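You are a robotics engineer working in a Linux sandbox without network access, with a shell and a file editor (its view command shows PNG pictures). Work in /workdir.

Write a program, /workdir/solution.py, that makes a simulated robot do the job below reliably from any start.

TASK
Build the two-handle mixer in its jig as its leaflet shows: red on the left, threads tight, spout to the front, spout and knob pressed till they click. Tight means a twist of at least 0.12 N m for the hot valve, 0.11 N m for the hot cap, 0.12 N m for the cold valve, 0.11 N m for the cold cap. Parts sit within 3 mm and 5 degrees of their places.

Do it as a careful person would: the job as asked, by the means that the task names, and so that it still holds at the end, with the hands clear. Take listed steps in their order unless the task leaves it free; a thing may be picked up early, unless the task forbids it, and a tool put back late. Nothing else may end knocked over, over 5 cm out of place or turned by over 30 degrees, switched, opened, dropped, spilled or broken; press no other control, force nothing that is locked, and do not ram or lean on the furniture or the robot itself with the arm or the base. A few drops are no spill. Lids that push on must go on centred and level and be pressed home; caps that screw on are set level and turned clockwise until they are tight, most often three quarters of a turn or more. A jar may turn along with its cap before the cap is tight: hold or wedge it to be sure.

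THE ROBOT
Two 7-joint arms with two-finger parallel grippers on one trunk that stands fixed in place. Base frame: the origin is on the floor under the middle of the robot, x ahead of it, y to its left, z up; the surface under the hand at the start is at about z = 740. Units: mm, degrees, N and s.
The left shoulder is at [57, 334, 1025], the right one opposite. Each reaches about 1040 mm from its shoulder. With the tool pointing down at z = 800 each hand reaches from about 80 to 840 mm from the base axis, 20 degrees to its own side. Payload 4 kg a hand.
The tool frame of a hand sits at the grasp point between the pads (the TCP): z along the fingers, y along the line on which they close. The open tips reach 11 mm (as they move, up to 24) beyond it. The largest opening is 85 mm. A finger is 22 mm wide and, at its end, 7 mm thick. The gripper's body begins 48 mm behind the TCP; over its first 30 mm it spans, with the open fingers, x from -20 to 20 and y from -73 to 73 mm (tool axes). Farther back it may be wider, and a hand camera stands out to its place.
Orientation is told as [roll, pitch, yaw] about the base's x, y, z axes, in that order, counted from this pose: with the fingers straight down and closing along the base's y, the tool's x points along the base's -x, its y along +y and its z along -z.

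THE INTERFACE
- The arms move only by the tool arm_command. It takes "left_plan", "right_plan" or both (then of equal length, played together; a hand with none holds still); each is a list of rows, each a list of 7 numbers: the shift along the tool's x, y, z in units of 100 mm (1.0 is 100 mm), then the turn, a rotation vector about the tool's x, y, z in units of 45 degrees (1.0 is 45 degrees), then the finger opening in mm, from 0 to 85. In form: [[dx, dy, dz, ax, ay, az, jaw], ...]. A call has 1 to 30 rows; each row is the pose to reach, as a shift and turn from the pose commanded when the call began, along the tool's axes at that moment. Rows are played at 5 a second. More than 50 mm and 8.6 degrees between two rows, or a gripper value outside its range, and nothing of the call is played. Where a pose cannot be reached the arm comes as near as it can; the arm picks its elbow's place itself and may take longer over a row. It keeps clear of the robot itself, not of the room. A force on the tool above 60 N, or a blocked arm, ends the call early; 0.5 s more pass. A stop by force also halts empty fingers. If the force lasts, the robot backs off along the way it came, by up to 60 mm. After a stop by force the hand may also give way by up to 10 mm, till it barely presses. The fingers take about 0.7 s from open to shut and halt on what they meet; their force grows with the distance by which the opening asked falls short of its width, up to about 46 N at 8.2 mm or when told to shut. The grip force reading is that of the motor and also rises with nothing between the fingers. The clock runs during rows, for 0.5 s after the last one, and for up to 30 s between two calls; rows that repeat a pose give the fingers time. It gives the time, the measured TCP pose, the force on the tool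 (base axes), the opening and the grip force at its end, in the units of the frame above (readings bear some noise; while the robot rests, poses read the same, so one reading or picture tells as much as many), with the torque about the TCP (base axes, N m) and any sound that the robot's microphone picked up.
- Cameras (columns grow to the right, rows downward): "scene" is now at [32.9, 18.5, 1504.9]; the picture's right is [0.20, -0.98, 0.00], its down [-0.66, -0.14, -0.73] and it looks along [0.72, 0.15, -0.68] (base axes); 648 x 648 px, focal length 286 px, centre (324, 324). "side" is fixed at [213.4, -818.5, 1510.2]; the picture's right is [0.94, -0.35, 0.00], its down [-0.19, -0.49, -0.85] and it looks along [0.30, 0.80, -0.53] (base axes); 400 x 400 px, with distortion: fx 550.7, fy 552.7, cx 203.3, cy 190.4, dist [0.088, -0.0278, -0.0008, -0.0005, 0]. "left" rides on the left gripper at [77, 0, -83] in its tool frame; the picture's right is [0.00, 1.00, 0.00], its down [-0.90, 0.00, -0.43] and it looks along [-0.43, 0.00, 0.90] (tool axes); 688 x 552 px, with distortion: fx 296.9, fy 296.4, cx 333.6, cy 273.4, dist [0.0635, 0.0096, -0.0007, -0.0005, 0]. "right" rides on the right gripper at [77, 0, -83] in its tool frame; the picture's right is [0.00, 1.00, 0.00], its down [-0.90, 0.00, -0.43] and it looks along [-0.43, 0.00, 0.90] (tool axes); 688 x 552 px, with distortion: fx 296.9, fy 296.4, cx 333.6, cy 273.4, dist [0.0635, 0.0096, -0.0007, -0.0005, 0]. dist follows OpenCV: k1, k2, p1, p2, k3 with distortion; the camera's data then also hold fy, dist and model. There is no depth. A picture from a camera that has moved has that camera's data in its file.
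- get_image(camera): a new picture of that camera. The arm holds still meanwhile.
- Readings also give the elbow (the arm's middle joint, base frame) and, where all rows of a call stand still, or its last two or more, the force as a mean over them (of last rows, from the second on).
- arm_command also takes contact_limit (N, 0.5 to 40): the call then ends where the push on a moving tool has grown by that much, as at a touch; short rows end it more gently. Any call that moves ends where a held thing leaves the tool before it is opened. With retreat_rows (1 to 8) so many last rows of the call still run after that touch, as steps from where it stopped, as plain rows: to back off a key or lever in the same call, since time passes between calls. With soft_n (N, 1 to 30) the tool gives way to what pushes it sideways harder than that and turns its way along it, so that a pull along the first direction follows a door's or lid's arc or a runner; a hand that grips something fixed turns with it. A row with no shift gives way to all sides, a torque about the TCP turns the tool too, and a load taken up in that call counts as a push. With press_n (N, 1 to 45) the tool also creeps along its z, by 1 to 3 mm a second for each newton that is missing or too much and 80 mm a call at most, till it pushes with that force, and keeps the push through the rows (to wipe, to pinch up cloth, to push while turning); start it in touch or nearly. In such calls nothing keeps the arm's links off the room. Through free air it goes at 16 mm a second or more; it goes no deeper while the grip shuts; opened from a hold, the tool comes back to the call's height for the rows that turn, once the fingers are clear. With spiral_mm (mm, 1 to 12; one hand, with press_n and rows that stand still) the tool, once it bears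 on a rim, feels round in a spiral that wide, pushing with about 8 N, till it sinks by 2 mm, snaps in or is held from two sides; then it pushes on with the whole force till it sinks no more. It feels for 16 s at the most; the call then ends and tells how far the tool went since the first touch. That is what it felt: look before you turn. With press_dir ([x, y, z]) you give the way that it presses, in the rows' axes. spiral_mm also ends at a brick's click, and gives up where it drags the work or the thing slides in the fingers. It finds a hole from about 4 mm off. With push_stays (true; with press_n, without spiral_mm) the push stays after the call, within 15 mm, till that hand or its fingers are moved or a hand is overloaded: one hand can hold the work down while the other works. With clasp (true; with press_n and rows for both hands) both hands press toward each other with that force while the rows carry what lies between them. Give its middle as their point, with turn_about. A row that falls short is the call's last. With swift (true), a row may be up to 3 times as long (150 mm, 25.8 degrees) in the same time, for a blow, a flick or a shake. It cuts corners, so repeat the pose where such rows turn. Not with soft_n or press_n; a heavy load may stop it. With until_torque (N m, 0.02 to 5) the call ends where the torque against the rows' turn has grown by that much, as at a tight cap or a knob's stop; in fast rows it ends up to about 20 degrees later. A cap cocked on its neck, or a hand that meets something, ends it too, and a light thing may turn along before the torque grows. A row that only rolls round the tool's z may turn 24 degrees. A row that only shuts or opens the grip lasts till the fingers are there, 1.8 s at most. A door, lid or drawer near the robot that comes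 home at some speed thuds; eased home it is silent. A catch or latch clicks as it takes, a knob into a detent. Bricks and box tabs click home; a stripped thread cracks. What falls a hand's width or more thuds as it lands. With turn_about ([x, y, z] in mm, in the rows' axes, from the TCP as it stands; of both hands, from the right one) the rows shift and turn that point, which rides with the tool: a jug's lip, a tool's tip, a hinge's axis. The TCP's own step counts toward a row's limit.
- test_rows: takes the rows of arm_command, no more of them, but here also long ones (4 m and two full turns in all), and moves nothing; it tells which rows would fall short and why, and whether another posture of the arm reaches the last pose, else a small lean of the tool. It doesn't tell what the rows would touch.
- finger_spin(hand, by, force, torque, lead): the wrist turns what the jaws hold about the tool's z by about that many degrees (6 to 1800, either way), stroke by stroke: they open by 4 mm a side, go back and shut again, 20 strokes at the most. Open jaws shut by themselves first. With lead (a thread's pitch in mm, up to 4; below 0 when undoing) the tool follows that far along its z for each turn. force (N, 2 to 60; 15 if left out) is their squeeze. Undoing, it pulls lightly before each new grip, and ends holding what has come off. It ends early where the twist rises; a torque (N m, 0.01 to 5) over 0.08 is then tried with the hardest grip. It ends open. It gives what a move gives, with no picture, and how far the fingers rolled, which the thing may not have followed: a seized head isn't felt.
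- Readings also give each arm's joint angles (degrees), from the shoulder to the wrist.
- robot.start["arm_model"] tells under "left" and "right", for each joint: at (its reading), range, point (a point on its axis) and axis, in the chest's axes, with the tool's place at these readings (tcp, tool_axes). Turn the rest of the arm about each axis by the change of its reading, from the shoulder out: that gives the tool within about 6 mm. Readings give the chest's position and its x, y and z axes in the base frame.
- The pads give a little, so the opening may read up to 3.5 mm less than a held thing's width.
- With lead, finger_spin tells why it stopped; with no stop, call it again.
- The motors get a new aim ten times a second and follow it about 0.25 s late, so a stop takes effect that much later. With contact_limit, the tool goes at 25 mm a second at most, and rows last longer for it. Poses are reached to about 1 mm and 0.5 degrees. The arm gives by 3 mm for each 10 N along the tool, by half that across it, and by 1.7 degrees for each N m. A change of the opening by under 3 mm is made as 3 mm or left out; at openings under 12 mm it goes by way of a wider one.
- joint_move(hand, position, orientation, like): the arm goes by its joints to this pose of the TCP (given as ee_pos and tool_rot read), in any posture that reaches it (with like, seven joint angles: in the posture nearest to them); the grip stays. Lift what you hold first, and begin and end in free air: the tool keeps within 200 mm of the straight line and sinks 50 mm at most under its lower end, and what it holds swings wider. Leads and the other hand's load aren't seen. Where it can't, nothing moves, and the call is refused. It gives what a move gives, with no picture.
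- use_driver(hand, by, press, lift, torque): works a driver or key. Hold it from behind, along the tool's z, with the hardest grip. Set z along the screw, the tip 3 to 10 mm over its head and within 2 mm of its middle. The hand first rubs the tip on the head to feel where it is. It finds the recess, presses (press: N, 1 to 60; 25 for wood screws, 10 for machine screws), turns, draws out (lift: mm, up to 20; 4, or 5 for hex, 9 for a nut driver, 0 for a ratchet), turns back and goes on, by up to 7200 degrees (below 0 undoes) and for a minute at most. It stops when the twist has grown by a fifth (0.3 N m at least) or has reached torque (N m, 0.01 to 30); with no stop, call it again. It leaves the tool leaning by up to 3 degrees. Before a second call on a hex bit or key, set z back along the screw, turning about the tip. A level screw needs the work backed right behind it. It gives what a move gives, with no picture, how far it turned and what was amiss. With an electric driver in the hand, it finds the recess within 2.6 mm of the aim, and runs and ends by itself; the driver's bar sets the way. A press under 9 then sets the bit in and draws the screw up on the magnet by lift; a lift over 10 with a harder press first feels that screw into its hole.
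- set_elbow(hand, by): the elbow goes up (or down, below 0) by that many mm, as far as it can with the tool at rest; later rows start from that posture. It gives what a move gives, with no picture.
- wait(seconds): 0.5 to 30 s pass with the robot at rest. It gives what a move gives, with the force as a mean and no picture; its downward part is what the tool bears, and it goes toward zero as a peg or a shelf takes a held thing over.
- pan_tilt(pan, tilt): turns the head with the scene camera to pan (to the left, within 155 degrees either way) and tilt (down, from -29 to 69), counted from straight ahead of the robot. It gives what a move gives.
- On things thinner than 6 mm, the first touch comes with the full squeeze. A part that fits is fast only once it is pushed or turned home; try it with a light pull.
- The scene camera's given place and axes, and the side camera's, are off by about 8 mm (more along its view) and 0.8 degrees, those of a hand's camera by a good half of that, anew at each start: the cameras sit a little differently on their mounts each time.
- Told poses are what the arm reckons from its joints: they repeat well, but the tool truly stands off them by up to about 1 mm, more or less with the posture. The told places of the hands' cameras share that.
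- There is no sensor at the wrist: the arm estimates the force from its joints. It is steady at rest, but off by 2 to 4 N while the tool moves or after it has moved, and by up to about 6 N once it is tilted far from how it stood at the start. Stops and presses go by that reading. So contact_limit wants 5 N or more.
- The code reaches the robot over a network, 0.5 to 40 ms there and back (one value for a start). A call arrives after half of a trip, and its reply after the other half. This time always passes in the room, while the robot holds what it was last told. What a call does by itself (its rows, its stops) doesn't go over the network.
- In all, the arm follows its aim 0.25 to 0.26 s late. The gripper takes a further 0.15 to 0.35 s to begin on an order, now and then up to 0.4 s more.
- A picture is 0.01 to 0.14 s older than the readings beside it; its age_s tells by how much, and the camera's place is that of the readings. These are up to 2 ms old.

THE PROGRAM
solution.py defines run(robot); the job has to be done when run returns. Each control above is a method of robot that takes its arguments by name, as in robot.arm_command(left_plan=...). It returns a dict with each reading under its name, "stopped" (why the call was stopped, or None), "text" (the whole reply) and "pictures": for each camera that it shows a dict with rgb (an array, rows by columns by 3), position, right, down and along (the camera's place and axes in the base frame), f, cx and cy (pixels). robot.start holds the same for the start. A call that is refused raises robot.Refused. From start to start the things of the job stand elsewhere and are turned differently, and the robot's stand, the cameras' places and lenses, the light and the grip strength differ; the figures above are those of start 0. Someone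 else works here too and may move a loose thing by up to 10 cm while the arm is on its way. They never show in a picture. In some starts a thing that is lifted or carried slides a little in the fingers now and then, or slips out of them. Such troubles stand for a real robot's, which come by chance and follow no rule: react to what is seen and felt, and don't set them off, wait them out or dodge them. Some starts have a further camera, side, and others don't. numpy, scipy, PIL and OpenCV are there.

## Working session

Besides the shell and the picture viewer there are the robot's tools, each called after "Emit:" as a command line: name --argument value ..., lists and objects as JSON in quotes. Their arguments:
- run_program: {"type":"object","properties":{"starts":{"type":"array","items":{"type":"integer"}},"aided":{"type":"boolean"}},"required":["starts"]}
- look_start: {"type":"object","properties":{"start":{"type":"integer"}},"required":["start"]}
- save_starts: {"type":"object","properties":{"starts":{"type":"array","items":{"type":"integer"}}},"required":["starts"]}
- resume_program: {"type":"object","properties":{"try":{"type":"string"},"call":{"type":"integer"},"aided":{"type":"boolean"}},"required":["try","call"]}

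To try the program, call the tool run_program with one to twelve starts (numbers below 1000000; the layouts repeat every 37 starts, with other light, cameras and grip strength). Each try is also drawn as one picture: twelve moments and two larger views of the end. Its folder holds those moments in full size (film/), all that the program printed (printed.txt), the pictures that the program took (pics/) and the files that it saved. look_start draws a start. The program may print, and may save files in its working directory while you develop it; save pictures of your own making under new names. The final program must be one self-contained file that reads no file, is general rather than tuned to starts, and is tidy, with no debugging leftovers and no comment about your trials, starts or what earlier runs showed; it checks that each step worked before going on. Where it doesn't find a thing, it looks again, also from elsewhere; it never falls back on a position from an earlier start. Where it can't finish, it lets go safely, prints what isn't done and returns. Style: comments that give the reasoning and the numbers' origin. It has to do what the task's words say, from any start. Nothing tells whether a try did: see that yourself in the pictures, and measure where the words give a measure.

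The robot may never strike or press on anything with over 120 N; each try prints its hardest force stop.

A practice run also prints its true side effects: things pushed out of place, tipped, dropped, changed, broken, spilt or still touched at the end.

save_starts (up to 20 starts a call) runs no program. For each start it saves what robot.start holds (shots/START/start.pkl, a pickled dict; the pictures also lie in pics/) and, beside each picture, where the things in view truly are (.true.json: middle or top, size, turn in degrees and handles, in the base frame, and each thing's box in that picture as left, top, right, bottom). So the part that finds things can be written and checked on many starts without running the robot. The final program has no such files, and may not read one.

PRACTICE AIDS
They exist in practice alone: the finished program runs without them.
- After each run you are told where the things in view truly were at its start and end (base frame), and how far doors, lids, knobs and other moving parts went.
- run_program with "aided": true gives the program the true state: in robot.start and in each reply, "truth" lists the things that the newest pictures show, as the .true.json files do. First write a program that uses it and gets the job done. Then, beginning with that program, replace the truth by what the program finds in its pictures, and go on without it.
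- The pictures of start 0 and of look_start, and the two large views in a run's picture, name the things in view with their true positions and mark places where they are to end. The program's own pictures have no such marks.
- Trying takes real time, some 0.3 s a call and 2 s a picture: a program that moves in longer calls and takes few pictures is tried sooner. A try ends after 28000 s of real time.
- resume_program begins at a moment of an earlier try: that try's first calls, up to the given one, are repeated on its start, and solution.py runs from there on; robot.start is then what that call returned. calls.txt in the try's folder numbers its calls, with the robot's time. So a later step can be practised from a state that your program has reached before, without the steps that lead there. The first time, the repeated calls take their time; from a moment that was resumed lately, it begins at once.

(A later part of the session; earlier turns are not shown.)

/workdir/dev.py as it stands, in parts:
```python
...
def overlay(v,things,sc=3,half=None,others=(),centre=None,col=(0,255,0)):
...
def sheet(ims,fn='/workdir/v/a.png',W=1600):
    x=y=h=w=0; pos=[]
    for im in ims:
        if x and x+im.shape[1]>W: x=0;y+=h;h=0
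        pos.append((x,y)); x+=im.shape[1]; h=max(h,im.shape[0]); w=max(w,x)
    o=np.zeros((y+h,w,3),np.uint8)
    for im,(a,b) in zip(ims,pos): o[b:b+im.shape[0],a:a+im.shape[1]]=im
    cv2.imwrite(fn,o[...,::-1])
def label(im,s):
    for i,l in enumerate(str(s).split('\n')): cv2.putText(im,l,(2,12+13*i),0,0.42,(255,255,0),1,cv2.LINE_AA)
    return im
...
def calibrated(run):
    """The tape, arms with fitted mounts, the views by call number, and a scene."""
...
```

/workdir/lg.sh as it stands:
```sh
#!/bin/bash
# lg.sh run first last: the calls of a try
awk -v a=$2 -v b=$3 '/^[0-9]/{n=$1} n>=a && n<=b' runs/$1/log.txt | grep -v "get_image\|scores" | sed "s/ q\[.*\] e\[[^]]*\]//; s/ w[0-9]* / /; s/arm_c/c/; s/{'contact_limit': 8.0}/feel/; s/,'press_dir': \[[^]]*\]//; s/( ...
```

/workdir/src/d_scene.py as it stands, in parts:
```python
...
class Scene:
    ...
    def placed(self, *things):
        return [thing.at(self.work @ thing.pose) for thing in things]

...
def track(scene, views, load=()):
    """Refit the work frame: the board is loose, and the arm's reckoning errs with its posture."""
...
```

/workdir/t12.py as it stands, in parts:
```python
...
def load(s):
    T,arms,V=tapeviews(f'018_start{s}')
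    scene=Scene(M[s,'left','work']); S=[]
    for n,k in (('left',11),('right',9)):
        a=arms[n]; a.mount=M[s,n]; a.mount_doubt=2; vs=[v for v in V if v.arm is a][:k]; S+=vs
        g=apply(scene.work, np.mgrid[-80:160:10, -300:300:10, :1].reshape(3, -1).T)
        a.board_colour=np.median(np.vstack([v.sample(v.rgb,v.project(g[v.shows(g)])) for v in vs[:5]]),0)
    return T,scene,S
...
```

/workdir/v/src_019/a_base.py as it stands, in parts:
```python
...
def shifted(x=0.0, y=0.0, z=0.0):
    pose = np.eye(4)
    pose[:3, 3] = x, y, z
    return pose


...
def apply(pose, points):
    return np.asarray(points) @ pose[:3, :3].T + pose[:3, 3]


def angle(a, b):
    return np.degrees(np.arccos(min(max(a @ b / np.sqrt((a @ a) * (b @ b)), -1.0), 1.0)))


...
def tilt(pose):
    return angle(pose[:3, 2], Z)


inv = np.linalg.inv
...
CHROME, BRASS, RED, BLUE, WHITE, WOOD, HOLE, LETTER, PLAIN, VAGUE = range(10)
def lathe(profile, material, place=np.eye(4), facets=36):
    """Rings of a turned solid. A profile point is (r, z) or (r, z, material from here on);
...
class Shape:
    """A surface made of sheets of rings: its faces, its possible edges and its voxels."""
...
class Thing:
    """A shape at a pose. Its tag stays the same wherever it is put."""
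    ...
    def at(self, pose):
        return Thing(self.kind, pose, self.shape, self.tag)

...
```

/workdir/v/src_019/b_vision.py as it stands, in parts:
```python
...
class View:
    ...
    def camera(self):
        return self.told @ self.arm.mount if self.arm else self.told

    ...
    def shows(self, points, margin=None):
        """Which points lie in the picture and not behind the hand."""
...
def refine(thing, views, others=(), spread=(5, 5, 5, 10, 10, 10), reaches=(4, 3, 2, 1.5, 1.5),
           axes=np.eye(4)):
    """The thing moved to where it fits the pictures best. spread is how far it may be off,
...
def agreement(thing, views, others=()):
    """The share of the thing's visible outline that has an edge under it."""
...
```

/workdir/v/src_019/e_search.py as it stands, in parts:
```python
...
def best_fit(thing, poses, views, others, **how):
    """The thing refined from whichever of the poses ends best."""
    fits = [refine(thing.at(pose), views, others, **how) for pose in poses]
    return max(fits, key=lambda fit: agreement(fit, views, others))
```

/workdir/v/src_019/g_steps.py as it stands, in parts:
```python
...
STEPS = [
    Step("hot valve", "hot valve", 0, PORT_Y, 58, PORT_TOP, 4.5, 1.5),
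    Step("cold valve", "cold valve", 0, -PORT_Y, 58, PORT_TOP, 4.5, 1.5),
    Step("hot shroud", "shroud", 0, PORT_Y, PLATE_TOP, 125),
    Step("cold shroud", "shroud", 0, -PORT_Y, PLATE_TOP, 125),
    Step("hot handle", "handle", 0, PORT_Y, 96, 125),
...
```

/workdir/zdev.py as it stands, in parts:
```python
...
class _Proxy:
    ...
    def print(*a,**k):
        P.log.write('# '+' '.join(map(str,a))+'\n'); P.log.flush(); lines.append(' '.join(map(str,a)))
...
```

View /workdir/runs/020_start26/film.png

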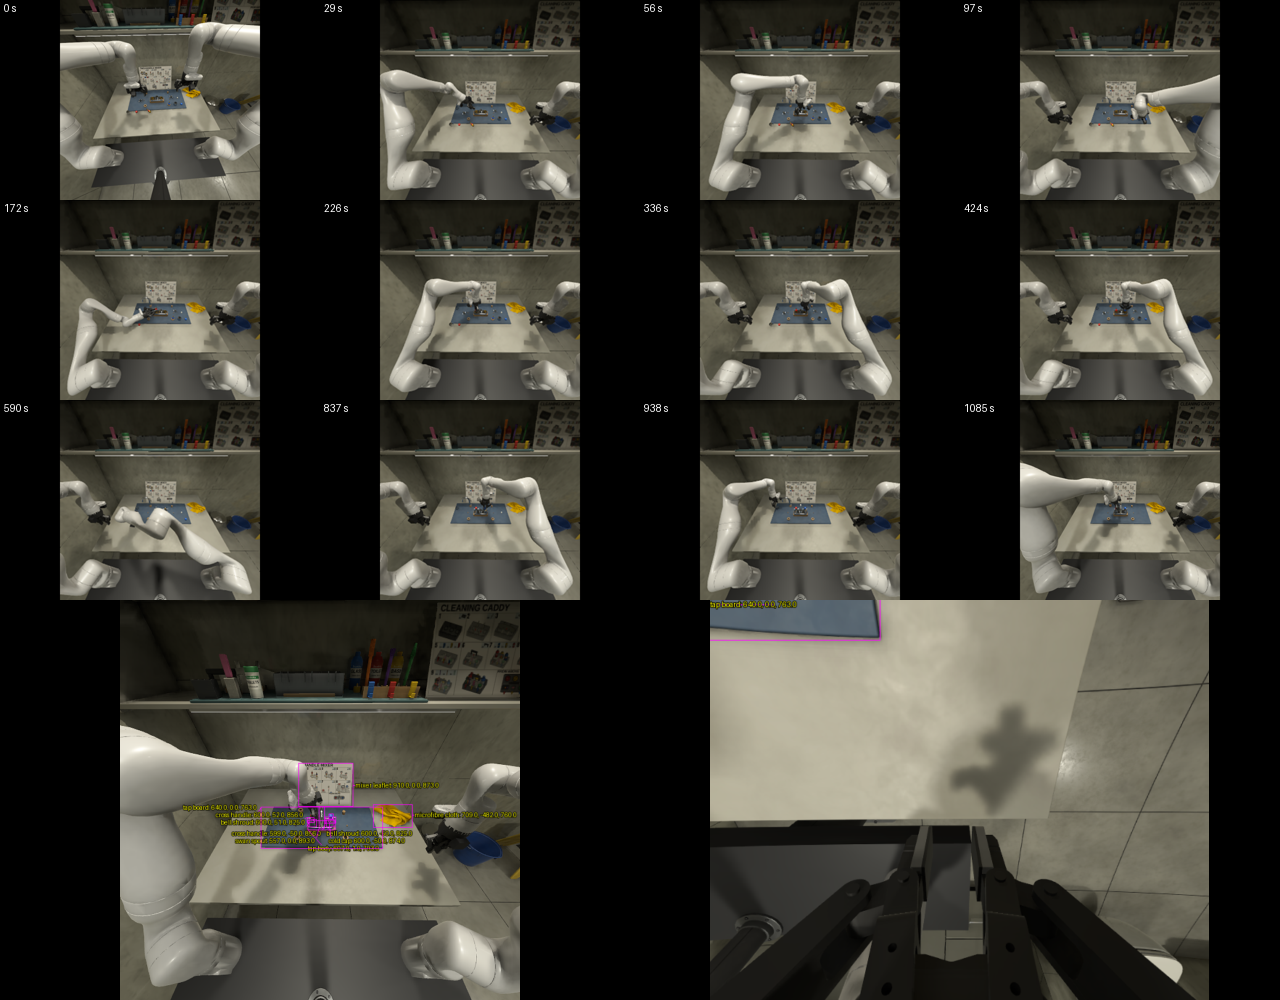

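```bash
cd /workdir && cat dev.py ed.py; ./lg.sh 020_start26 376 470
```

```text
import pickle,glob,json,sys,time
for f in sorted(glob.glob('/workdir/src/[a-h]_*.py')): exec(compile(open(f).read(),f,'exec'))
np.set_printoptions(precision=2,suppress=True,linewidth=170,legacy='1.25')
def tape(run):
    T=pickle.load(open(f'/workdir/runs/{run}/tape.pkl','rb'))
    for n,k,r in T:
        for p in r['pictures'].values(): p['rgb']=cv2.imdecode(p['rgb'],1)
    return T
def tapeviews(run):
    T=tape(run); readings=dict(T[0][2]); arms={n:Arm(None,readings,n) for n in('left','right')}; V=[]; truth=[]
    for i,(n,k,r) in enumerate(T):
        readings.update(r)
        if n=='get_image' and k['camera'] in arms:
            v=View(r['pictures'][k['camera']],arms[k['camera']]); v.n=i; v.truth=r.get('truth'); V.append(v)
    return T,arms,V
def overlay(v,things,sc=3,half=None,others=(),centre=None,col=(0,255,0)):
    c=v.project(things[0].centre if centre is None else centre)
    if half is None: half=int(things[0].shape.radius*297/np.linalg.norm(things[0].centre-v.camera[:3,3])*1.15)+6
    if sc>20: sc=sc/(2*half)
    M=np.array([[-sc,0,sc*(c[0]+half)],[0,-sc,sc*(c[1]+half)]]); n=int(round(2*half*sc))
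    im=cv2.warpAffine(v.rgb,M,(n,n),flags=cv2.INTER_CUBIC)
    for t in things:
        P,uv,nr,L=v.outline(t,[o for o in others if o.tag is not t.tag])
        for q in uv@M[:,:2].T+M[:,2]: cv2.circle(im,(int(q[0]*16),int(q[1]*16)),10,col,-1,cv2.LINE_AA,4)
    return im
def full(v,things=(),col=(0,255,0)):
    im=v.rgb.copy()
    for t in things:
        for q in v.outline(t)[1]: cv2.circle(im,(int(q[0]*16),int(q[1]*16)),4,col,-1,cv2.LINE_AA,4)
    return np.ascontiguousarray(im[::-1,::-1])
def sheet(ims,fn='/workdir/v/a.png',W=1600):
    x=y=h=w=0; pos=[]
    for im in ims:
        if x and x+im.shape[1]>W: x=0;y+=h;h=0
        pos.append((x,y)); x+=im.shape[1]; h=max(h,im.shape[0]); w=max(w,x)
    o=np.zeros((y+h,w,3),np.uint8)
    for im,(a,b) in zip(ims,pos): o[b:b+im.shape[0],a:a+im.shape[1]]=im
    cv2.imwrite(fn,o[...,::-1])
def label(im,s):
    for i,l in enumerate(str(s).split('\n')): cv2.putText(im,l,(2,12+13*i),0,0.42,(255,255,0),1,cv2.LINE_AA)
    return im
def half(im,f=0.5): return cv2.resize(im,None,fx=f,fy=f,interpolation=cv2.INTER_AREA)
NAMES={'bell shroud':'shroud','cross handle':'handle','spout ring':'ring','waste rod':'rod','rod knob':'knob','swan spout':'spout','hot valve':'hot valve','cold valve':'cold valve','hot cap':'hot cap','cold cap':'cold cap'}
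def alltruth(T):
    out=[]
    for n,k,r in T:
        for t in r.get('truth') or []:
            if t['name'] in NAMES and not any(o['name']==t['name'] and np.linalg.norm(np.subtract(o['centre'],t['centre']))<20 for o in out): out.append(t)
    return out
def near(V,c,n=4,dmax=450):
    vs=[v for v in V if v.shows(np.array([c],float),20).all() and np.linalg.norm(v.camera[:3,3]-c)<dmax]
    return sorted(vs,key=lambda v:np.linalg.norm(v.camera[:3,3]-c))[:n]
def fit_truth(t,V,others):
    kind=NAMES[t['name']]; sh=SHAPES[kind]; c=np.array(t['centre']); vs=near(V,c)
    if kind=='spout': P=[shifted(*c)@shifted(0,-46,-84)@turned(Z,90)@turned(Y,3)]
    elif t['tilt']<4: P=[shifted(*c)@turned(Z,t['yaw']+d)@shifted(*-sh.centre) for d in (0,30)]
    else: P=[shifted(*c)@turned(Z,a)@turned(Y,t['tilt'])@turned(Z,b)@shifted(*-sh.centre) for a in range(0,360,12) for b in ((0,30) if 'valve' in kind else (0,))]
    P=sorted(P,key=lambda p:-agreement(Thing(kind,p),vs[:2]))[:4] if len(P)>4 else P
    F=[refine(Thing(kind,p),vs,others) for p in P]
    return max(F,key=lambda f:agreement(f,vs,others)),vs
def calibrated(run):
    """The tape, arms with fitted mounts, the views by call number, and a scene."""
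    import os
    T,arms,V=tapeviews(run); fn=f'/workdir/v/cal_{run}.pkl'
    sv=next(r['pictures']['scene'] for n,k,r in T if n=='get_image' and k['camera']=='scene')
    if os.path.exists(fn):
        work,m=pickle.load(open(fn,'rb')); scene=Scene(work)
        for n,a in arms.items(): a.mount,a.board_colour=m[n]; a.mount_doubt=2.0
    else:
        scene=Scene(find_board(View(sv)))
        for n,a in arms.items(): calibrate(a,scene,[v for v in V if v.arm is a and v.n<50][:11 if n=='left' else 9])
        pickle.dump((scene.work,{n:(a.mount,a.board_colour) for n,a in arms.items()}),open(fn,'wb'))
    scene.keep_out=[]
    return T,arms,{v.n:v for v in V},scene
def sub(fn, old, new, count=1):
    fn='/workdir/src/'+fn if '/' not in fn else fn
    s=open(fn).read()
    assert old in s, (fn, old[:70])
    open(fn,'w').write(s.replace(old,new) if count==0 else s.replace(old,new,count))
def between(fn, a, b, new):
    fn='/workdir/src/'+fn if '/' not in fn else fn
    s=open(fn).read()
    i=s.index(a); j=s.index(b,i+1) if b else len(s)
    open(fn,'w').write(s[:i]+new+s[j:])
377 t944.4 L c27  [698.8,312.0,824.6] [-0.2,-0.3,-91.9] F[-0.3,-0.7,0.6] T-0.02 g85.2 
# plan ring True left 5.8 [697.6 313.2 758.1] 1 lean 11 10
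379 t951.3 L c3  [701.3,322.9,816.4] [-0.7,-11.0,-98.8] F[-0.5,-1.8,0.1] T-0.09 g50.3 
#   before 0.67 [ 0.  -0.   0.1]
381 t952.6 L c1  [700.0,320.3,799.5] [-0.6,-10.9,-98.7] F[1.4,-1.2,1.6] T-0.06 g50.3 
382 t954.2 L c3 feel [699.3,316.6,777.1] [-0.7,-10.9,-98.7] F[0.3,-0.6,-0.3] T0.02 g50.3 
383 t956.2 L c1  [698.6,316.6,777.6] [-0.6,-10.9,-98.7] F[0.4,-0.7,-0.3] T-0.02 g41.1 
384 t957.8 L c3  [698.9,316.9,812.4] [-0.6,-10.9,-98.7] F[0.8,-0.5,-2.6] T-0.02 g41.1 
385 t964.6 L c30  [612.0,42.3,931.3] [-4.2,-6.2,83.7] F[-0.6,0.3,-1.4] T-0.07 g41.1 
386 t966.5 L c6  [598.0,-1.3,898.5] [0.2,-10.0,55.1] F[0.3,-1.4,-0.1] T0.04 g41.1 
#   in hand 0.65 [-0.2  0.   0.5] [ 0.   1.7 -0. ]
388 t968.1 L c1  [597.9,-1.9,892.6] [-0.2,-11.8,55.2] F[1.6,0.5,-1.9] T0.07 g41.1 
389 t972.2 L c6 feel [597.2,-2.1,841.4] [-0.1,-11.7,55.2] F[-0.2,-3.1,-1.7] T-0.01 g41.1 ["stopped in row 6 : touch
390 t973.1 L c1 feel [596.9,-2.1,837.6] [-0.3,-11.6,55.2] F[0.3,-3.8,-0.7] T0.02 g41.1 
#   insert ring -0.8 [599.9   1.8]
391 t974.5 L c1  [598.1,-0.7,836.9] [0.0,-12.0,54.6] F[-0.3,-0.9,-1.5] T-0.03 g50.3 
392 t976.0 L c3  [592.9,-7.6,876.4] [0.3,-11.7,54.6] F[0.0,-1.0,-2.3] T0.02 g50.3 
# measure ring 0.3 0.45 tilt 0.0 yaw 0.0 [599.9   1.8]
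394 t986.5 L c8  [704.1,194.6,968.5] [-15.0,0.0,77.7] F[-0.3,-0.6,-0.2] T0.03 g85.2 
396 t991.6 L c20  [711.4,241.0,961.0] [24.9,-2.1,-147.7] F[-1.3,-0.4,-0.6] T0.06 g85.2 
# plan spout True left 3.7 [738.4 187.5 831.6] 3 lean 30 30
# spout: no clear way for the left hand
398 t999.9 L c1  [711.2,241.3,960.8] [24.9,-2.1,-147.8] F[-0.8,0.3,-0.1] T0.07 g85.2 
399 t1001.6 L c5  [704.0,256.6,997.3] [24.9,-2.1,-147.7] F[0.0,-1.1,-0.7] T0.14 g85.2 
400 t1012.0 L c20  [702.4,195.5,969.4] [-14.7,0.0,77.6] F[-1.0,-1.9,0.5] T0.13 g85.2 
402 t1017.1 L c20  [710.8,241.7,960.8] [25.2,-2.0,-147.8] F[-1.7,-0.5,0.1] T0.03 g85.2 
# plan spout True left 3.8 [738.5 187.5 831.2] 3 lean 30 30
404 t1027.2 L c7  [711.5,143.9,888.0] [3.2,29.4,-169.4] F[-0.4,-0.4,0.0] T0.06 g31.6 
#   before 0.66 [-0.2 -0.  -0.2]
406 t1028.7 L c1  [720.8,144.8,871.9] [3.5,28.9,-169.0] F[-2.3,-1.1,-0.9] T0.04 g31.6 
407 t1030.3 L c3 feel [730.9,144.8,853.1] [3.5,28.9,-169.1] F[0.5,-1.0,0.6] T0.08 g31.6 
408 t1031.8 L c1  [730.7,144.6,853.2] [3.6,28.9,-169.0] F[0.4,-1.2,0.6] T0.08 g18.0 
409 t1033.2 L c3  [730.1,145.0,887.9] [3.6,28.7,-169.0] F[-0.3,-0.4,-2.8] T0.02 g18.0 
410 t1037.5 L c17  [595.9,-6.0,947.9] [0.1,30.5,-120.0] F[0.3,-1.4,-2.2] T0.08 g18.0 
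#   in hand 0.59 [ 0.4 -0.   0. ] [ 0.  -0.1 -0.5]
412 t1039.0 L c1  [596.2,-5.8,942.4] [0.2,30.4,-119.5] F[1.0,-1.4,-3.2] T0.19 g18.0 
413 t1041.0 L c4 feel [595.7,-6.5,912.1] [-0.2,30.0,-119.7] F[-0.7,-1.0,-2.8] T0.02 g18.0 
#   insert spout -2.1 [600.2   0.9]
414 t1042.3 L c1  [596.2,-6.4,912.7] [-0.1,30.0,-119.6] F[-0.2,-0.5,-1.7] T-0.05 g32.0 
415 t1043.7 L c3  [586.0,-23.8,946.8] [-0.2,30.0,-119.7] F[-0.4,-0.7,0.1] T0.01 g32.0 
# spout: no clear way for the left hand
416 t1045.6 L c1  [586.2,-23.6,946.7] [-0.2,30.0,-119.7] F[-0.3,-0.9,0.3] T0.02 g84.8 
417 t1047.1 L c4  [576.6,-41.2,981.4] [-0.2,30.0,-119.7] F[0.2,-0.4,-2.1] T-0.12 g84.8 
# spout left 1.7 -38 0
418 t1051.4 L c17  [600.3,0.5,1017.3] [-0.1,0.0,142.0] F[-1.7,-0.2,-1.1] T-0.12 g33.7 
419 t1052.5 L c2  [600.0,0.9,959.1] [-0.2,0.0,142.0] F[0.1,0.7,-0.2] T0.08 g33.7 
420 t1054.2 L c3 feel [600.0,0.7,936.5] [-0.1,-0.1,142.0] F[-0.4,-0.2,-0.5] T0.05 g33.7 
421 t1055.7 L c1  [600.0,0.7,936.7] [-0.1,0.0,141.5] F[-0.7,-0.2,-0.1] T0.04 g18.0 
422 t1058.0 L c8  [600.1,1.2,936.7] [0.1,-0.1,-179.8] F[-0.4,-0.6,0.2] T0.06 g18.0 
423 t1059.9 L c6 {'press_n': 15} [600.4,1.1,935.9] [0.1,-0.1,-179.9] F[-3.2,0.8,14.8] T0.05 g18.0 
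#   press 15 [-3.2  0.8 14.8] [600.4   1.1 935.9] 
424 t1061.8 L c6 {'press_n': 25} [603.1,1.2,935.1] [0.2,0.5,-179.6] F[-0.9,1.4,25.5] T0.13 g18.0 ['heard: snap']
#   press 25 [-0.9  1.4 25.5] [603.1   1.2 935.1] heard: snap
425 t1063.1 L c3  [603.1,1.2,935.1] [0.2,0.5,-179.6] F[2.8,-1.4,6.9] T0.15 g18.0 
426 t1064.0 L c1  [603.0,1.2,935.1] [0.2,0.5,-179.6] F[3.8,-2.1,1.8] T0.17 g18.0 
427 t1066.2 L c1  [603.1,1.2,935.1] [0.2,0.4,-179.6] F[-0.5,-1.1,0.3] T0.1 g34.0 
428 t1067.5 L c3  [600.3,1.0,973.2] [0.2,0.0,179.9] F[0.2,-1.0,-0.3] T0.02 g34.0 
429 t1073.0 L c23  [520.4,-26.2,959.6] [-28.3,-29.8,65.8] F[-0.1,-1.1,-2.2] T0.06 g84.8 
431 t1076.4 L c11  [600.3,1.8,990.0] [0.1,0.2,103.2] F[-1.1,-0.2,-0.5] T0.04 g84.8 
433 t1080.5 L c15  [593.0,55.8,977.9] [25.0,-2.0,-167.1] F[-1.6,-0.1,0.4] T0.2 g84.8 
435 t1084.8 L c16  [552.9,30.1,978.3] [18.4,-17.5,-79.6] F[-0.5,-0.5,-0.2] T0.01 g84.8 
# measure hot shroud 1.7 0.44 tilt 0.0 yaw 0.7 [599.5   1.4]
# measure cold shroud 0.6 0.47 tilt 0.1 yaw 0.5 [599.5   1.4]
# measure hot handle -0.1 0.42 tilt 0.0 yaw 7.0 [599.5   1.4]
# measure cold handle -0.5 0.35 tilt 0.0 yaw 7.2 [599.5   1.4]
# measure hot cap 0.4 0.67 tilt 0.0 yaw -0.4 [599.5   1.4]
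# measure cold cap 0.2 0.61 tilt 0.0 yaw -0.6 [599.5   1.4]
# measure rod -1.3 0.28 tilt 0.7 yaw 0.0 [599.5   1.4]
# measure knob -0.2 0.18 tilt 0.1 yaw 0.1 [599.5   1.4]
# Stopped: the knob isn't on its seat. Not done: 
```

```bash
cd /workdir && cat > t22.py <<'E'
from dev import *
run=sys.argv[1]; ns=list(map(int,sys.argv[2:]))
T,arms,V,scene=calibrated(run)
for st in STEPS[:8]: scene.mounted[st.name]=Thing(st.kind,shifted(st.x,st.y,st.home))
ims=[]
for n in sorted(V):
    if not ns[0]<=n<=ns[1]: continue
    v=V[n]; k=Thing('knob',scene.work@shifted(35,0,126))
    if not v.shows(k.centre,5) or np.linalg.norm(v.camera[:3,3]-k.centre)>260: continue
    track(scene,[v])
    P=[scene.work@shifted(35+a,b,126) for a in np.arange(-6,6.1,1.5) for b in np.arange(-6,6.1,1.5)]
    P.sort(key=lambda p:-agreement(k.at(p),[v]))
    f=best_fit(k,P[:3],[v],[],spread=(2,2,.1,1,1,1))
    print(n,apply(inv(scene.work),f.centre)-[35,0,136],round(agreement(f,[v]),2),scene.work[:2,3])
    ims.append(label(overlay(v,[f,Thing('rod',scene.work@shifted(35,0,39.5))],260,half=70),n))
sheet(ims)
E
python t22.py 020_start26 340 440
```

```text
346 [ 0.61 -6.33  0.  ] 0.48 [600.5    1.36]
348 [0.11 5.43 0.  ] 0.11 [600.13   1.84]
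360 [-4.56 -6.37  0.  ] 0.22 [600.3    1.72]
366 [-1.29 -0.46  0.  ] 0.78 [599.89   1.43]
430 [-0.83 -0.07 -0.01] 0.68 [599.34   1.39]
432 [-4.31  0.03 -0.  ] 0.67 [599.38   1.6 ]
434 [-4.86  0.11  0.  ] 0.85 [599.49   1.15]
436 [-4.7  -0.04  0.  ] 0.75 [599.77   1.45]
```

View /workdir/v/a.png

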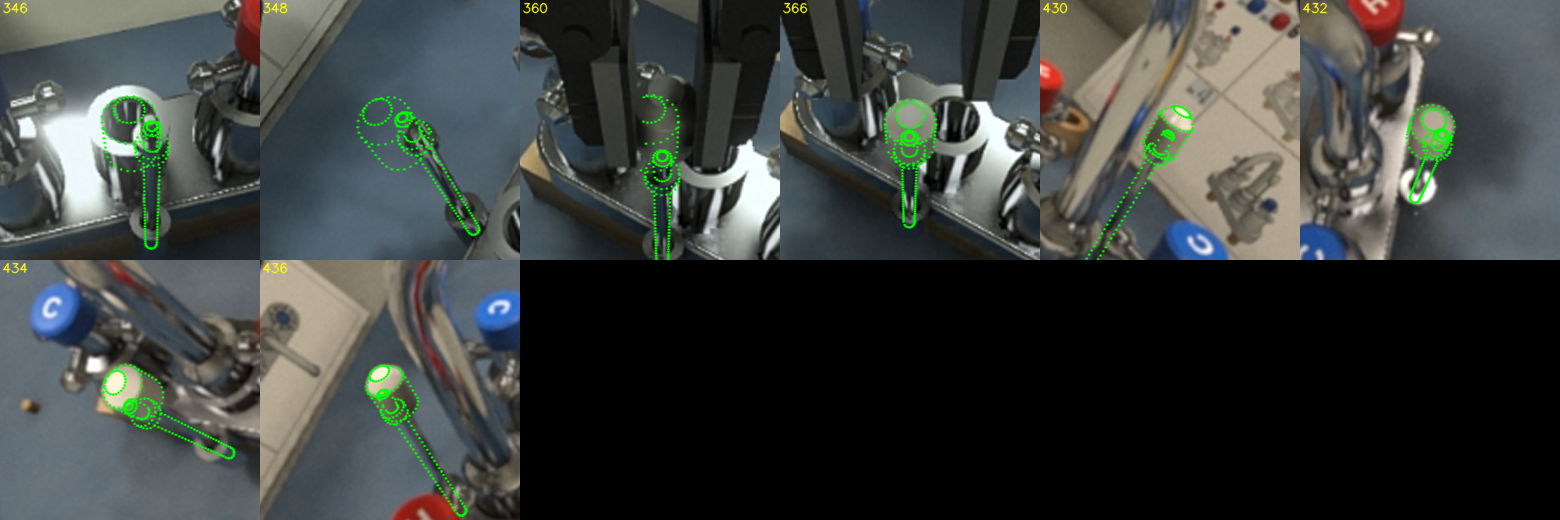

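```bash
cd /workdir && for s in 0 1 7 13; do echo == $s; n=$(grep -B3 "^# measure knob" runs/020_start$s/log.txt | grep -o "^[0-9]* " | sed -n 3p); python t22.py 020_start$s $n 600; done
```

```text
== 0
387 [-0.63 -0.09  0.  ] 0.63 [650.47 150.43]
407 [-1.29  0.27  0.  ] 0.73 [650.95 149.53]
412 [-1.27  0.32 -0.  ] 0.79 [650.51 149.69]
430 [-1.27 -0.37 -0.  ] 0.87 [650.96 150.91]
446 [-0.99 -0.29  0.  ] 0.62 [650.8 150.6]
448 [-1.08 -0.2   0.  ] 0.78 [650.67 150.92]
450 [-1.25 -0.2  -0.  ] 0.89 [650.24 150.4 ]
452 [-1.34  0.09 -0.  ] 0.81 [650.64 149.72]
== 1
391 [-1.61  0.5   0.  ] 0.79 [649.32  -0.28]
416 [ 0.5   3.36 -0.  ] 0.87 [650.29   0.94]
421 [0.43 3.29 0.  ] 0.8 [650.13   0.91]
494 [-0.29  3.98 -0.  ] 0.64 [650.     1.48]
496 [-1.18  3.68 -0.  ] 0.82 [649.89   1.35]
498 [-0.86  3.82 -0.  ] 0.89 [650.2    1.14]
== 7
363 [-0.27  0.07  0.01] 0.77 [702.58 149.88]
385 [ 1.45 -3.13  0.01] 0.77 [700.13 149.94]
392 [ 1.61 -2.77  0.02] 0.85 [700.04 149.81]
424 [ 2.51 -1.22 -0.  ] 0.66 [700.87 150.41]
426 [ 1.6  -2.71  0.  ] 0.78 [699.96 150.44]
428 [ 1.71 -2.85  0.  ] 0.77 [700.01 149.78]
430 [ 1.66 -3.23 -0.  ] 0.75 [700.96 150.06]
== 13
418 [-0.94 -0.23  0.  ] 0.54 [701.34  49.22]
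441 [ 2.51 -1.19  0.  ] 0.78 [699.91  49.2 ]
446 [ 2.32 -1.17  0.02] 0.79 [699.87  49.4 ]
477 [-1.84 -0.68  0.01] 0.68 [699.18  49.14]
479 [-0.77  0.19  0.  ] 0.82 [699.63  49.  ]
481 [-1.15 -0.   -0.  ] 0.85 [699.85  49.07]
483 [-0.62 -0.45  0.  ] 0.83 [699.81  49.22]
```

```bash
cd /workdir && cat > t23.py <<'E'
from dev import *
for run in sys.argv[1:]:
    T,arms,V,scene=calibrated(run)
    vs=[v for n,v in V.items() if n<50]
    out=[]
    for name in ('hot port','cold port','hub','guide','rod stand'):
        f,=scene.placed(scene.fixtures[name])
        nv=[v for v in vs if v.shows(f.centre,10) and np.linalg.norm(v.camera[:3,3]-f.centre)<300]
        g=refine(f,nv,scene.fixed,(2,2,1,.01,.01,.01),axes=scene.work)
        out.append(f"{name} {apply(inv(scene.work),g.centre)-apply(inv(scene.work),f.centre)} {agreement(g,nv,scene.fixed):.2f}")
    print(run,*out,sep='\n  ')
E
python t23.py 020_start0 020_start1 020_start7 020_start13 020_start26
python - <<'E'
import json,glob
for f in sorted(glob.glob('/workdir/shots/0/pics/*scene.true.json')):
    for t in json.load(open(f)) if isinstance(json.load(open(f)),list) else json.load(open(f))['things']:
        if 'body' in t['name'] or 'board' in t['name']: print(t)
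E
```

```text
020_start0
  hot port [ 0.14 -0.29  0.01] 0.71
  cold port [-0.   -0.01 -0.07] 0.74
  hub [ 0.03 -0.22  0.12] 0.58
  guide [-1.27 -0.43 -3.16] 0.56
  rod stand [ 1.56 -0.05  0.48] 0.73
020_start1
  hot port [ 0.51  1.1  -0.55] 0.67
  cold port [-0.05  0.67 -0.3 ] 0.64
  hub [ 0.16  0.83 -0.18] 0.55
  guide [-0.83  0.47 -1.92] 0.34
  rod stand [ 1.02 -0.11  0.48] 0.72
020_start7
  hot port [-1.34  0.94 -0.14] 0.56
  cold port [-0.38  0.17 -0.05] 0.57
  hub [-0.85  0.61  0.12] 0.45
  guide [-1.48 -0.49 -1.22] 0.29
  rod stand [ 1.03 -0.56  0.45] 0.69
020_start13
  hot port [-1.49 -0.2   0.14] 0.61
  cold port [-0.56  0.06 -0.85] 0.65
  hub [-0.99 -0.06  0.09] 0.46
  guide [-1.71 -0.5  -0.82] 0.30
  rod stand [ 0.4  -0.29  0.3 ] 0.69
020_start26
  hot port [-0.13 -0.19 -0.15] 0.74
  cold port [-0.1  -0.01 -0.47] 0.75
  hub [-0.12 -0.14 -0.07] 0.60
  guide [-0.65 -0.18 -2.78] 0.39
  rod stand [ 0.53 -0.73  0.34] 0.73
{'name': 'tap body', 'centre': [657.0, 150.0, 793.0], 'size': [160.0, 70.0, 85.0], 'yaw': -90.0, 'tilt': 0, 'foot_top_z': [751.0, 836.0], 'box': [294, 341, 343, 365]}
{'name': 'tap board', 'centre': [690.0, 150.0, 763.0], 'size': [680.0, 320.0, 46.0], 'yaw': -90.0, 'tilt': 0, 'foot_top_z': [740.0, 786.0], 'box': [209, 313, 426, 413]}
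```

```bash
cd /workdir && cat > t24.py <<'E'
from dev import *
ims=[]
for run in ('020_start0','020_start26'):
    T,arms,V,scene=calibrated(run)
    c=apply(scene.work,(34,0,66))
    vs=[v for n,v in V.items() if n<50 and v.shows(c,10) and np.linalg.norm(v.camera[:3,3]-c)<260]
    others=[t for t in scene.fixed if t.kind!='guide']
    for r in (7,7.5,8,8.5):
        sh=Shape(lathe([(0,38),(r,38,VAGUE),(r,66,CHROME),(4.2,66,VAGUE),(3,65),(3,40),(0,40)],VAGUE,shifted(34,0)))
        f=Thing('guide',scene.work,sh)
        g=refine(f,vs,others,(2,2,2,.01,.01,.01),axes=scene.work)
        print(run,r,apply(inv(scene.work),g.centre)-apply(inv(scene.work),f.centre),round(agreement(g,vs,others),2))
        if r==8: ims+=[overlay(v,[g],260,half=24,others=others,centre=c) for v in vs[:6]]
sheet(ims)
E
python t24.py
```

```text
020_start0 7 [ 0.03 -0.16 -1.59] 0.47
020_start0 7.5 [ 0.02 -0.26 -2.01] 0.6
020_start0 8 [ 0.11 -0.24 -2.54] 0.72
020_start0 8.5 [-0.02 -0.18 -2.69] 0.69
020_start26 7 [ 1.5  -0.   -2.58] 0.4
020_start26 7.5 [ 0.03 -0.18 -3.18] 0.56
020_start26 8 [-0.13 -0.19 -3.34] 0.63
020_start26 8.5 [-0.29 -0.06 -3.46] 0.57
```

View /workdir/v/a.png

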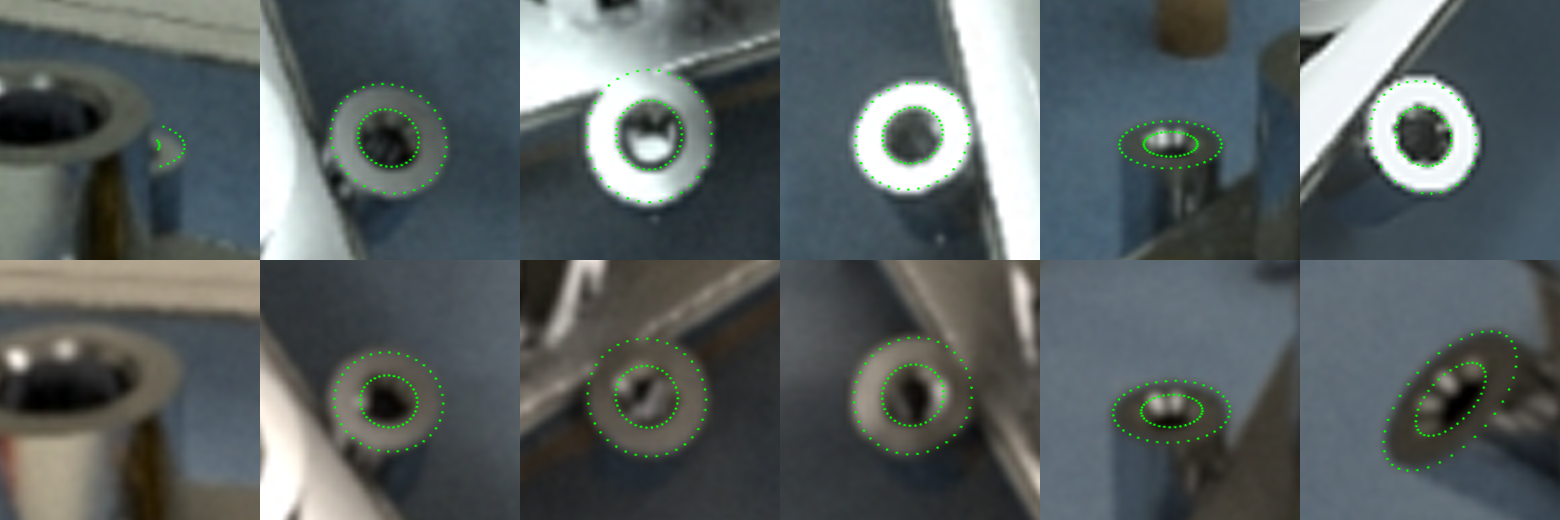

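```bash
cd /workdir && for s in 0 1 7 13 26; do echo == $s; a=$(grep -n "^# plan rod" runs/020_start$s/log.txt | head -1| cut -d: -f1); b=$(grep -n "^# measure rod" runs/020_start$s/log.txt | head -1| cut -d: -f1); sed -n "$a,${b}p" runs/020_start$s/log.txt | grep -v get_im | sed "s/ q\[.*\] e\[[^]]*\]//; s/ w[0-9]* / /; s/arm_c/c/; s/{'contact_limit': 8.0}/feel/; s/,'press_dir': \[[^]]*\]//;s/the force on the tool changed.*/touch/" | cut -c1-230 | grep "^#\|spiral\|feel"; done
```

```text
== 0
# plan rod True left 1.9 [780.2   0.1 799.3] 1 lean 20 20
#   before 0.66 [-0.  -0.1 -0. ]
349 t893.5 L c3 feel [775.0,2.7,851.1] [0.5,20.2,156.8] F[-0.7,1.2,-1.0] T-0.19 g20.3 
#   scores [22.6 29.2] [ 0.   2.9 -3.3]
#   in hand 0.29 [ 4.9 -0.  -3. ] [ 0.  -2.4  0. ]
355 t903.3 L c4 feel [687.1,155.4,914.2] [-0.2,22.6,89.6] F[-0.7,2.9,1.4] T-0.05 g9.9 ["stopped in row 3 (left hand): touch
356 t904.6 L c3 feel [686.7,155.7,913.8] [-0.1,22.5,89.6] F[-2.3,3.5,0.8] T-0.04 g9.9 ["stopped in row 2 (left hand): touch
#   insert rod 22.1 [651.  150.6]
357 t923.4 L c6 {'press_n': 12,'spiral_mm': 4} [686.0,155.7,887.9] [-0.3,23.0,87.9] F[-3.3,3.4,8.6] T-0.05 g9.6 ['the left tool went since the first touch: [-0.1,0.3,-2.4]']
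359 t925.5 L c1 feel [685.9,157.3,887.9] [0.2,22.7,88.6] F[0.3,2.8,1.7] T-0.11 g9.6 
#   spiral -3.8 [-0.1  1.7 -3.8]
# measure rod -0.2 0.42 tilt 0.3 yaw -0.2 [650.6 150.3]
== 1
# plan rod True right 1.4 [ 779.  -149.8  797.6] 0 lean 15 15
#   before 0.54 [-0.1  0.  -0. ]
347 t890.4 R c3 feel [775.7,-152.0,849.9] [0.2,15.0,-140.9] F[-0.3,0.2,0.1] T0.12 g20.0 
#   scores [17.2 25.2] [-1.  -2.7 -3.5]
#   in hand 0.25 [ 5.7 -0.  -3.3] [-0.  -3.4  0. ]
353 t899.4 R c4 feel [683.4,-4.0,912.8] [0.0,18.5,-110.0] F[0.7,0.0,0.2] T0.1 g9.7 ["stopped in row 3 (right hand): touch
354 t900.7 R c3 feel [683.7,-4.2,912.8] [-0.1,18.5,-110.0] F[-0.3,0.6,1.4] T0.06 g9.7 ["stopped in row 2 (right hand): touch
#   insert rod 20.2 [649.5  -0.2]
355 t918.0 R c6 {'press_n': 12,'spiral_mm': 4} [683.4,-2.0,910.2] [0.1,18.7,-110.5] F[1.5,1.3,7.2] T0.07 g9.7 ['the right tool went since the first touch: [-0.3,1.8,-2.5]']
357 t920.5 R c3 feel [683.2,-1.4,910.0] [0.2,18.6,-109.9] F[0.3,0.7,-1.0] T0.01 g9.7 ["stopped in row 2 (right hand): touch
#   spiral 17.4 [ 0.2  2.8 17.4]
#   scores [18.1 27.4] [-1.1 -3.  -6.2]
#   in hand 0.27 [ 5.8 -0.  -6.1] [ 0.  -3.1  0. ]
362 t927.9 R c5 feel [682.8,-4.6,909.7] [0.4,21.7,-109.9] F[1.2,0.9,-1.7] T0.17 g9.7 ["stopped in row 5 (right hand): touch
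363 t929.5 R c3 feel [683.0,-4.5,910.0] [-0.1,21.7,-110.0] F[1.3,1.3,0.4] T0.11 g9.7 ["stopped in row 2 (right hand): touch
#   insert rod 11.4 [649.2   0. ]
364 t948.3 R c6 {'press_n': 12,'spiral_mm': 4} [682.4,-5.2,883.7] [0.0,21.5,-111.1] F[0.9,0.8,7.3] T0.08 g9.7 ['the right tool went since the first touch: [-0.6,-0.6,-1.8]']
366 t950.2 R c1 feel [681.0,-5.6,883.8] [-0.1,21.2,-111.1] F[3.0,1.4,-0.7] T0.05 g9.7 
#   spiral -9.8 [ -1.7  -1.6 -14.8]
# measure rod 1.3 0.57 tilt 1.0 yaw 0.4 [649.5  -0.3]
== 7
# plan rod True left 1.8 [831.3   0.  798.2] 2 lean 32 30
#   before 0.51 [ 0.5  0.1 -0.1]
332 t827.9 L c3 feel [822.0,2.7,848.7] [-1.9,32.2,158.8] F[0.7,-2.3,1.2] T0.35 g19.5 
#   scores [46.1 44.9] [-0.   0.  -5.8]
#   in hand 0.46 [ 0.6  0.  -0.2] [-0.  -0.7  0. ]
338 t837.5 L c4 feel [733.4,158.4,887.4] [-0.2,30.9,100.3] F[0.7,-1.6,2.6] T0.0 g9.9 
#   insert rod -0.6 [699.6 149.8]
# measure rod -0.2 0.45 tilt 1.4 yaw -0.1 [700.4 149.9]
== 13
# plan rod True right 2.1 [ 830.8 -100.8  799.4] 0 lean 30 30
#   before 0.7 [-0.   0.1  0. ]
386 t943.2 R c3 feel [824.6,-106.4,849.1] [0.1,30.1,-135.1] F[-1.8,-0.1,1.6] T0.0 g19.7 
#   scores [41.  43.5] [-0.  -0.  -5.9]
#   in hand 0.41 [ 1.  -0.  -0.2] [-0.  -1.3 -0. ]
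392 t952.0 R c4 feel [731.6,41.2,887.9] [0.4,31.5,-119.8] F[-2.1,-0.3,6.2] T0.04 g9.9 
#   insert rod 1.2 [701.3  49.1]
# measure rod 0.2 0.45 tilt 0.3 yaw 0.3 [701.4  49.1]
== 26
# plan rod True right 1.3 [ 730.2 -148.   798.7] 1 lean 11 10
#   before 0.49 [-0.2  0.4  0.1]
336 t858.4 R c3 feel [728.6,-151.4,851.4] [-0.8,10.8,-113.3] F[-0.4,-1.4,-1.4] T-0.25 g20.1 
#   scores [30.1 36.3] [-0.   0.  -3.1]
#   in hand 0.36 [-0.  -0.  -2.9] [ 0.  0. -0.]
342 t866.8 R c4 feel [635.2,-1.7,889.7] [0.1,10.2,-89.8] F[0.5,0.7,3.4] T-0.03 g10.0 
#   insert rod -2.8 [600.3   1.2]
# measure rod 1.4 0.42 tilt 0.7 yaw -0.0 [600.3   1.7]
```

```bash
cd /workdir && cat > t25.py <<'E'
from dev import *
ims=[]
for run,ns in (('020_start0',(347,353)),('020_start1',(345,351)),('020_start26',(334,340)),('020_start7',(330,336)),('020_start0',(382,)),('020_start1',(385,)),('020_start26',(360,))):
    T,arms,V,scene=calibrated(run)
    for n in ns:
        n=min(V,key=lambda k:abs(k-n)); v=V[n]
        ims.append(label(overlay(v,[],390,half=100,centre=apply(v.tool,(0,0,40))),f'{run} {n}'))
sheet(ims)
E
python t25.py
```

```text
(no output)
```

View /workdir/v/a.png

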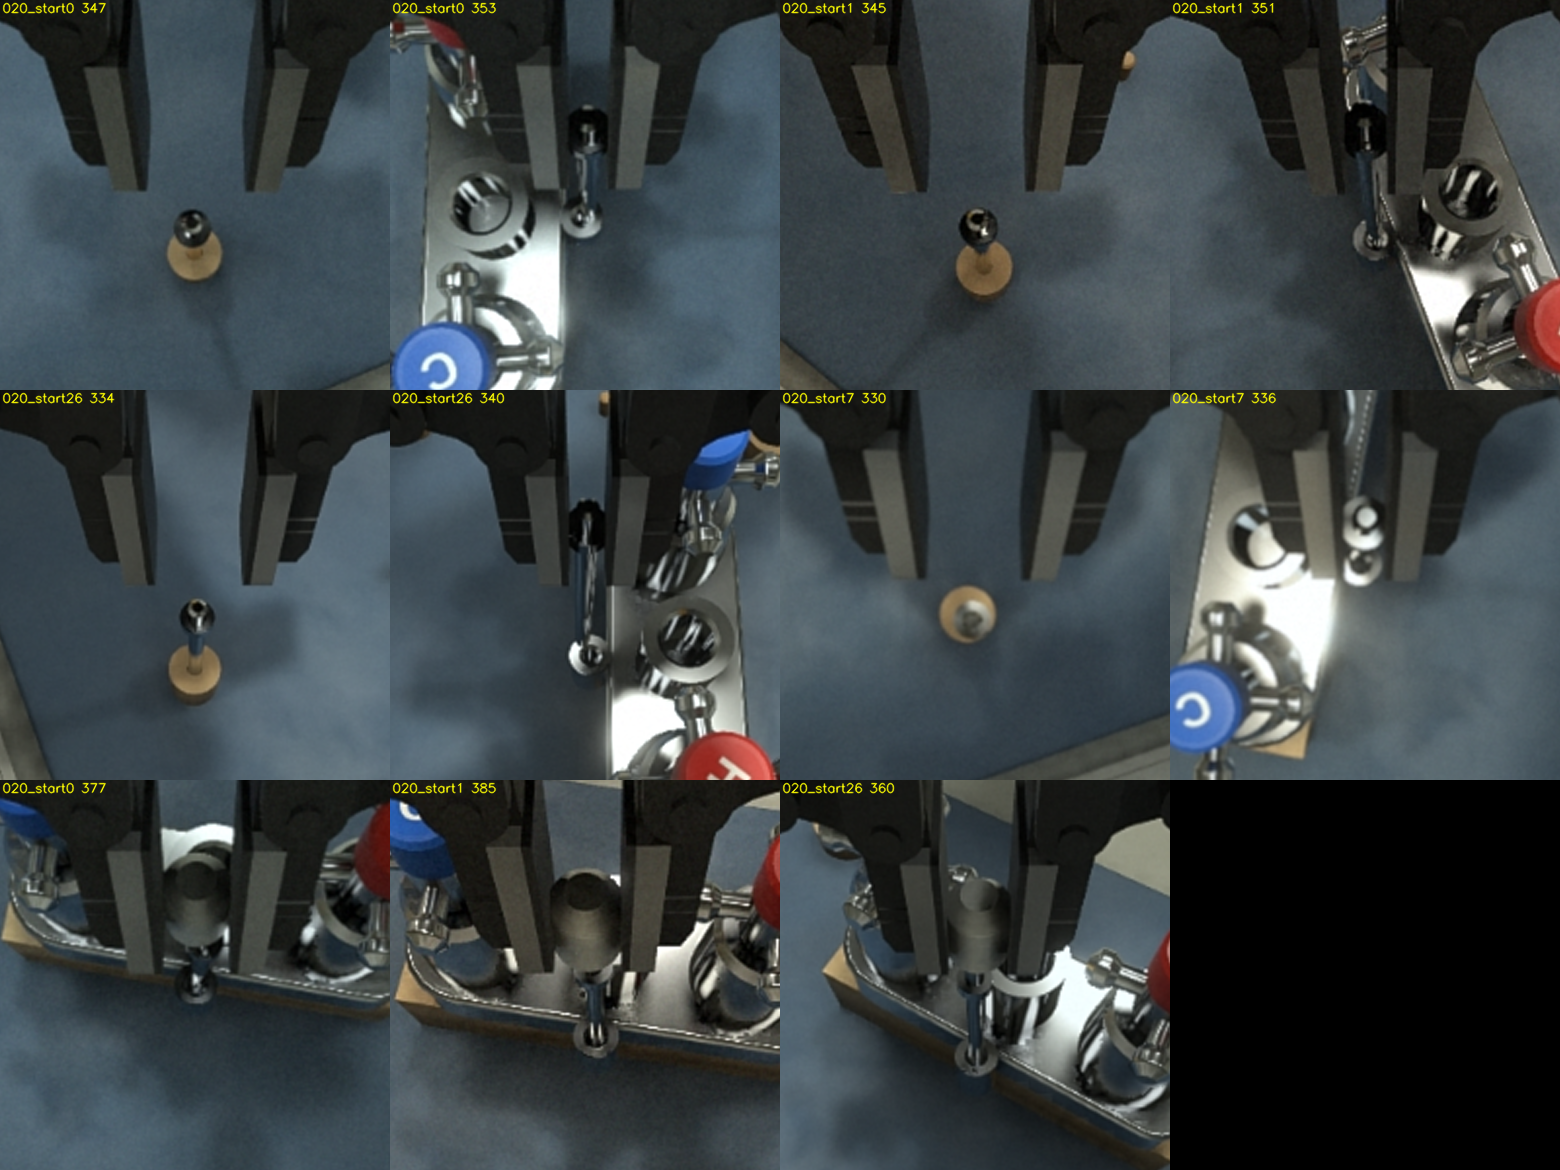

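```bash
cd /workdir && cat > t26.py <<'E'
from dev import *
ims=[]
for run in ('020_start0','020_start26','020_start13'):
    T,arms,V,scene=calibrated(run)
    rod=Thing('rod',scene.work@shifted(130.5,-150,0))
    vs=[v for n,v in V.items() if n<340 and v.shows(rod.sample,10).all() and np.linalg.norm(v.camera[:3,3]-rod.centre)<260]
    vs=sorted(vs,key=lambda v:-angle(v.camera[:3,3]-rod.centre,Z))[:5]
    g=refine(rod,vs,scene.fixed,(2,2,.1,2,2,.01))
    print(run,apply(inv(scene.work),g.centre),tilt(g.pose),agreement(g,vs,scene.fixed),[v.n for v in vs])
    for v in vs[:3]:
        c=apply(g.pose,85*Z)
        ims+=[overlay(v,[],260,half=24,centre=c),overlay(v,[g],260,half=24,centre=c)]
sheet(ims)
E
python t26.py
```

```text
020_start0 [ 130.37 -150.68   47.5 ] 0.6269621853977486 0.420022548637031 [46]
020_start26 [ 130.3  -150.07   47.5 ] 0.861865635274506 0.4486758577762878 [332, 47, 330]
020_start13 [ 130.95 -151.48   47.51] 0.4933476100536466 0.4355148511427188 [47, 326]
```

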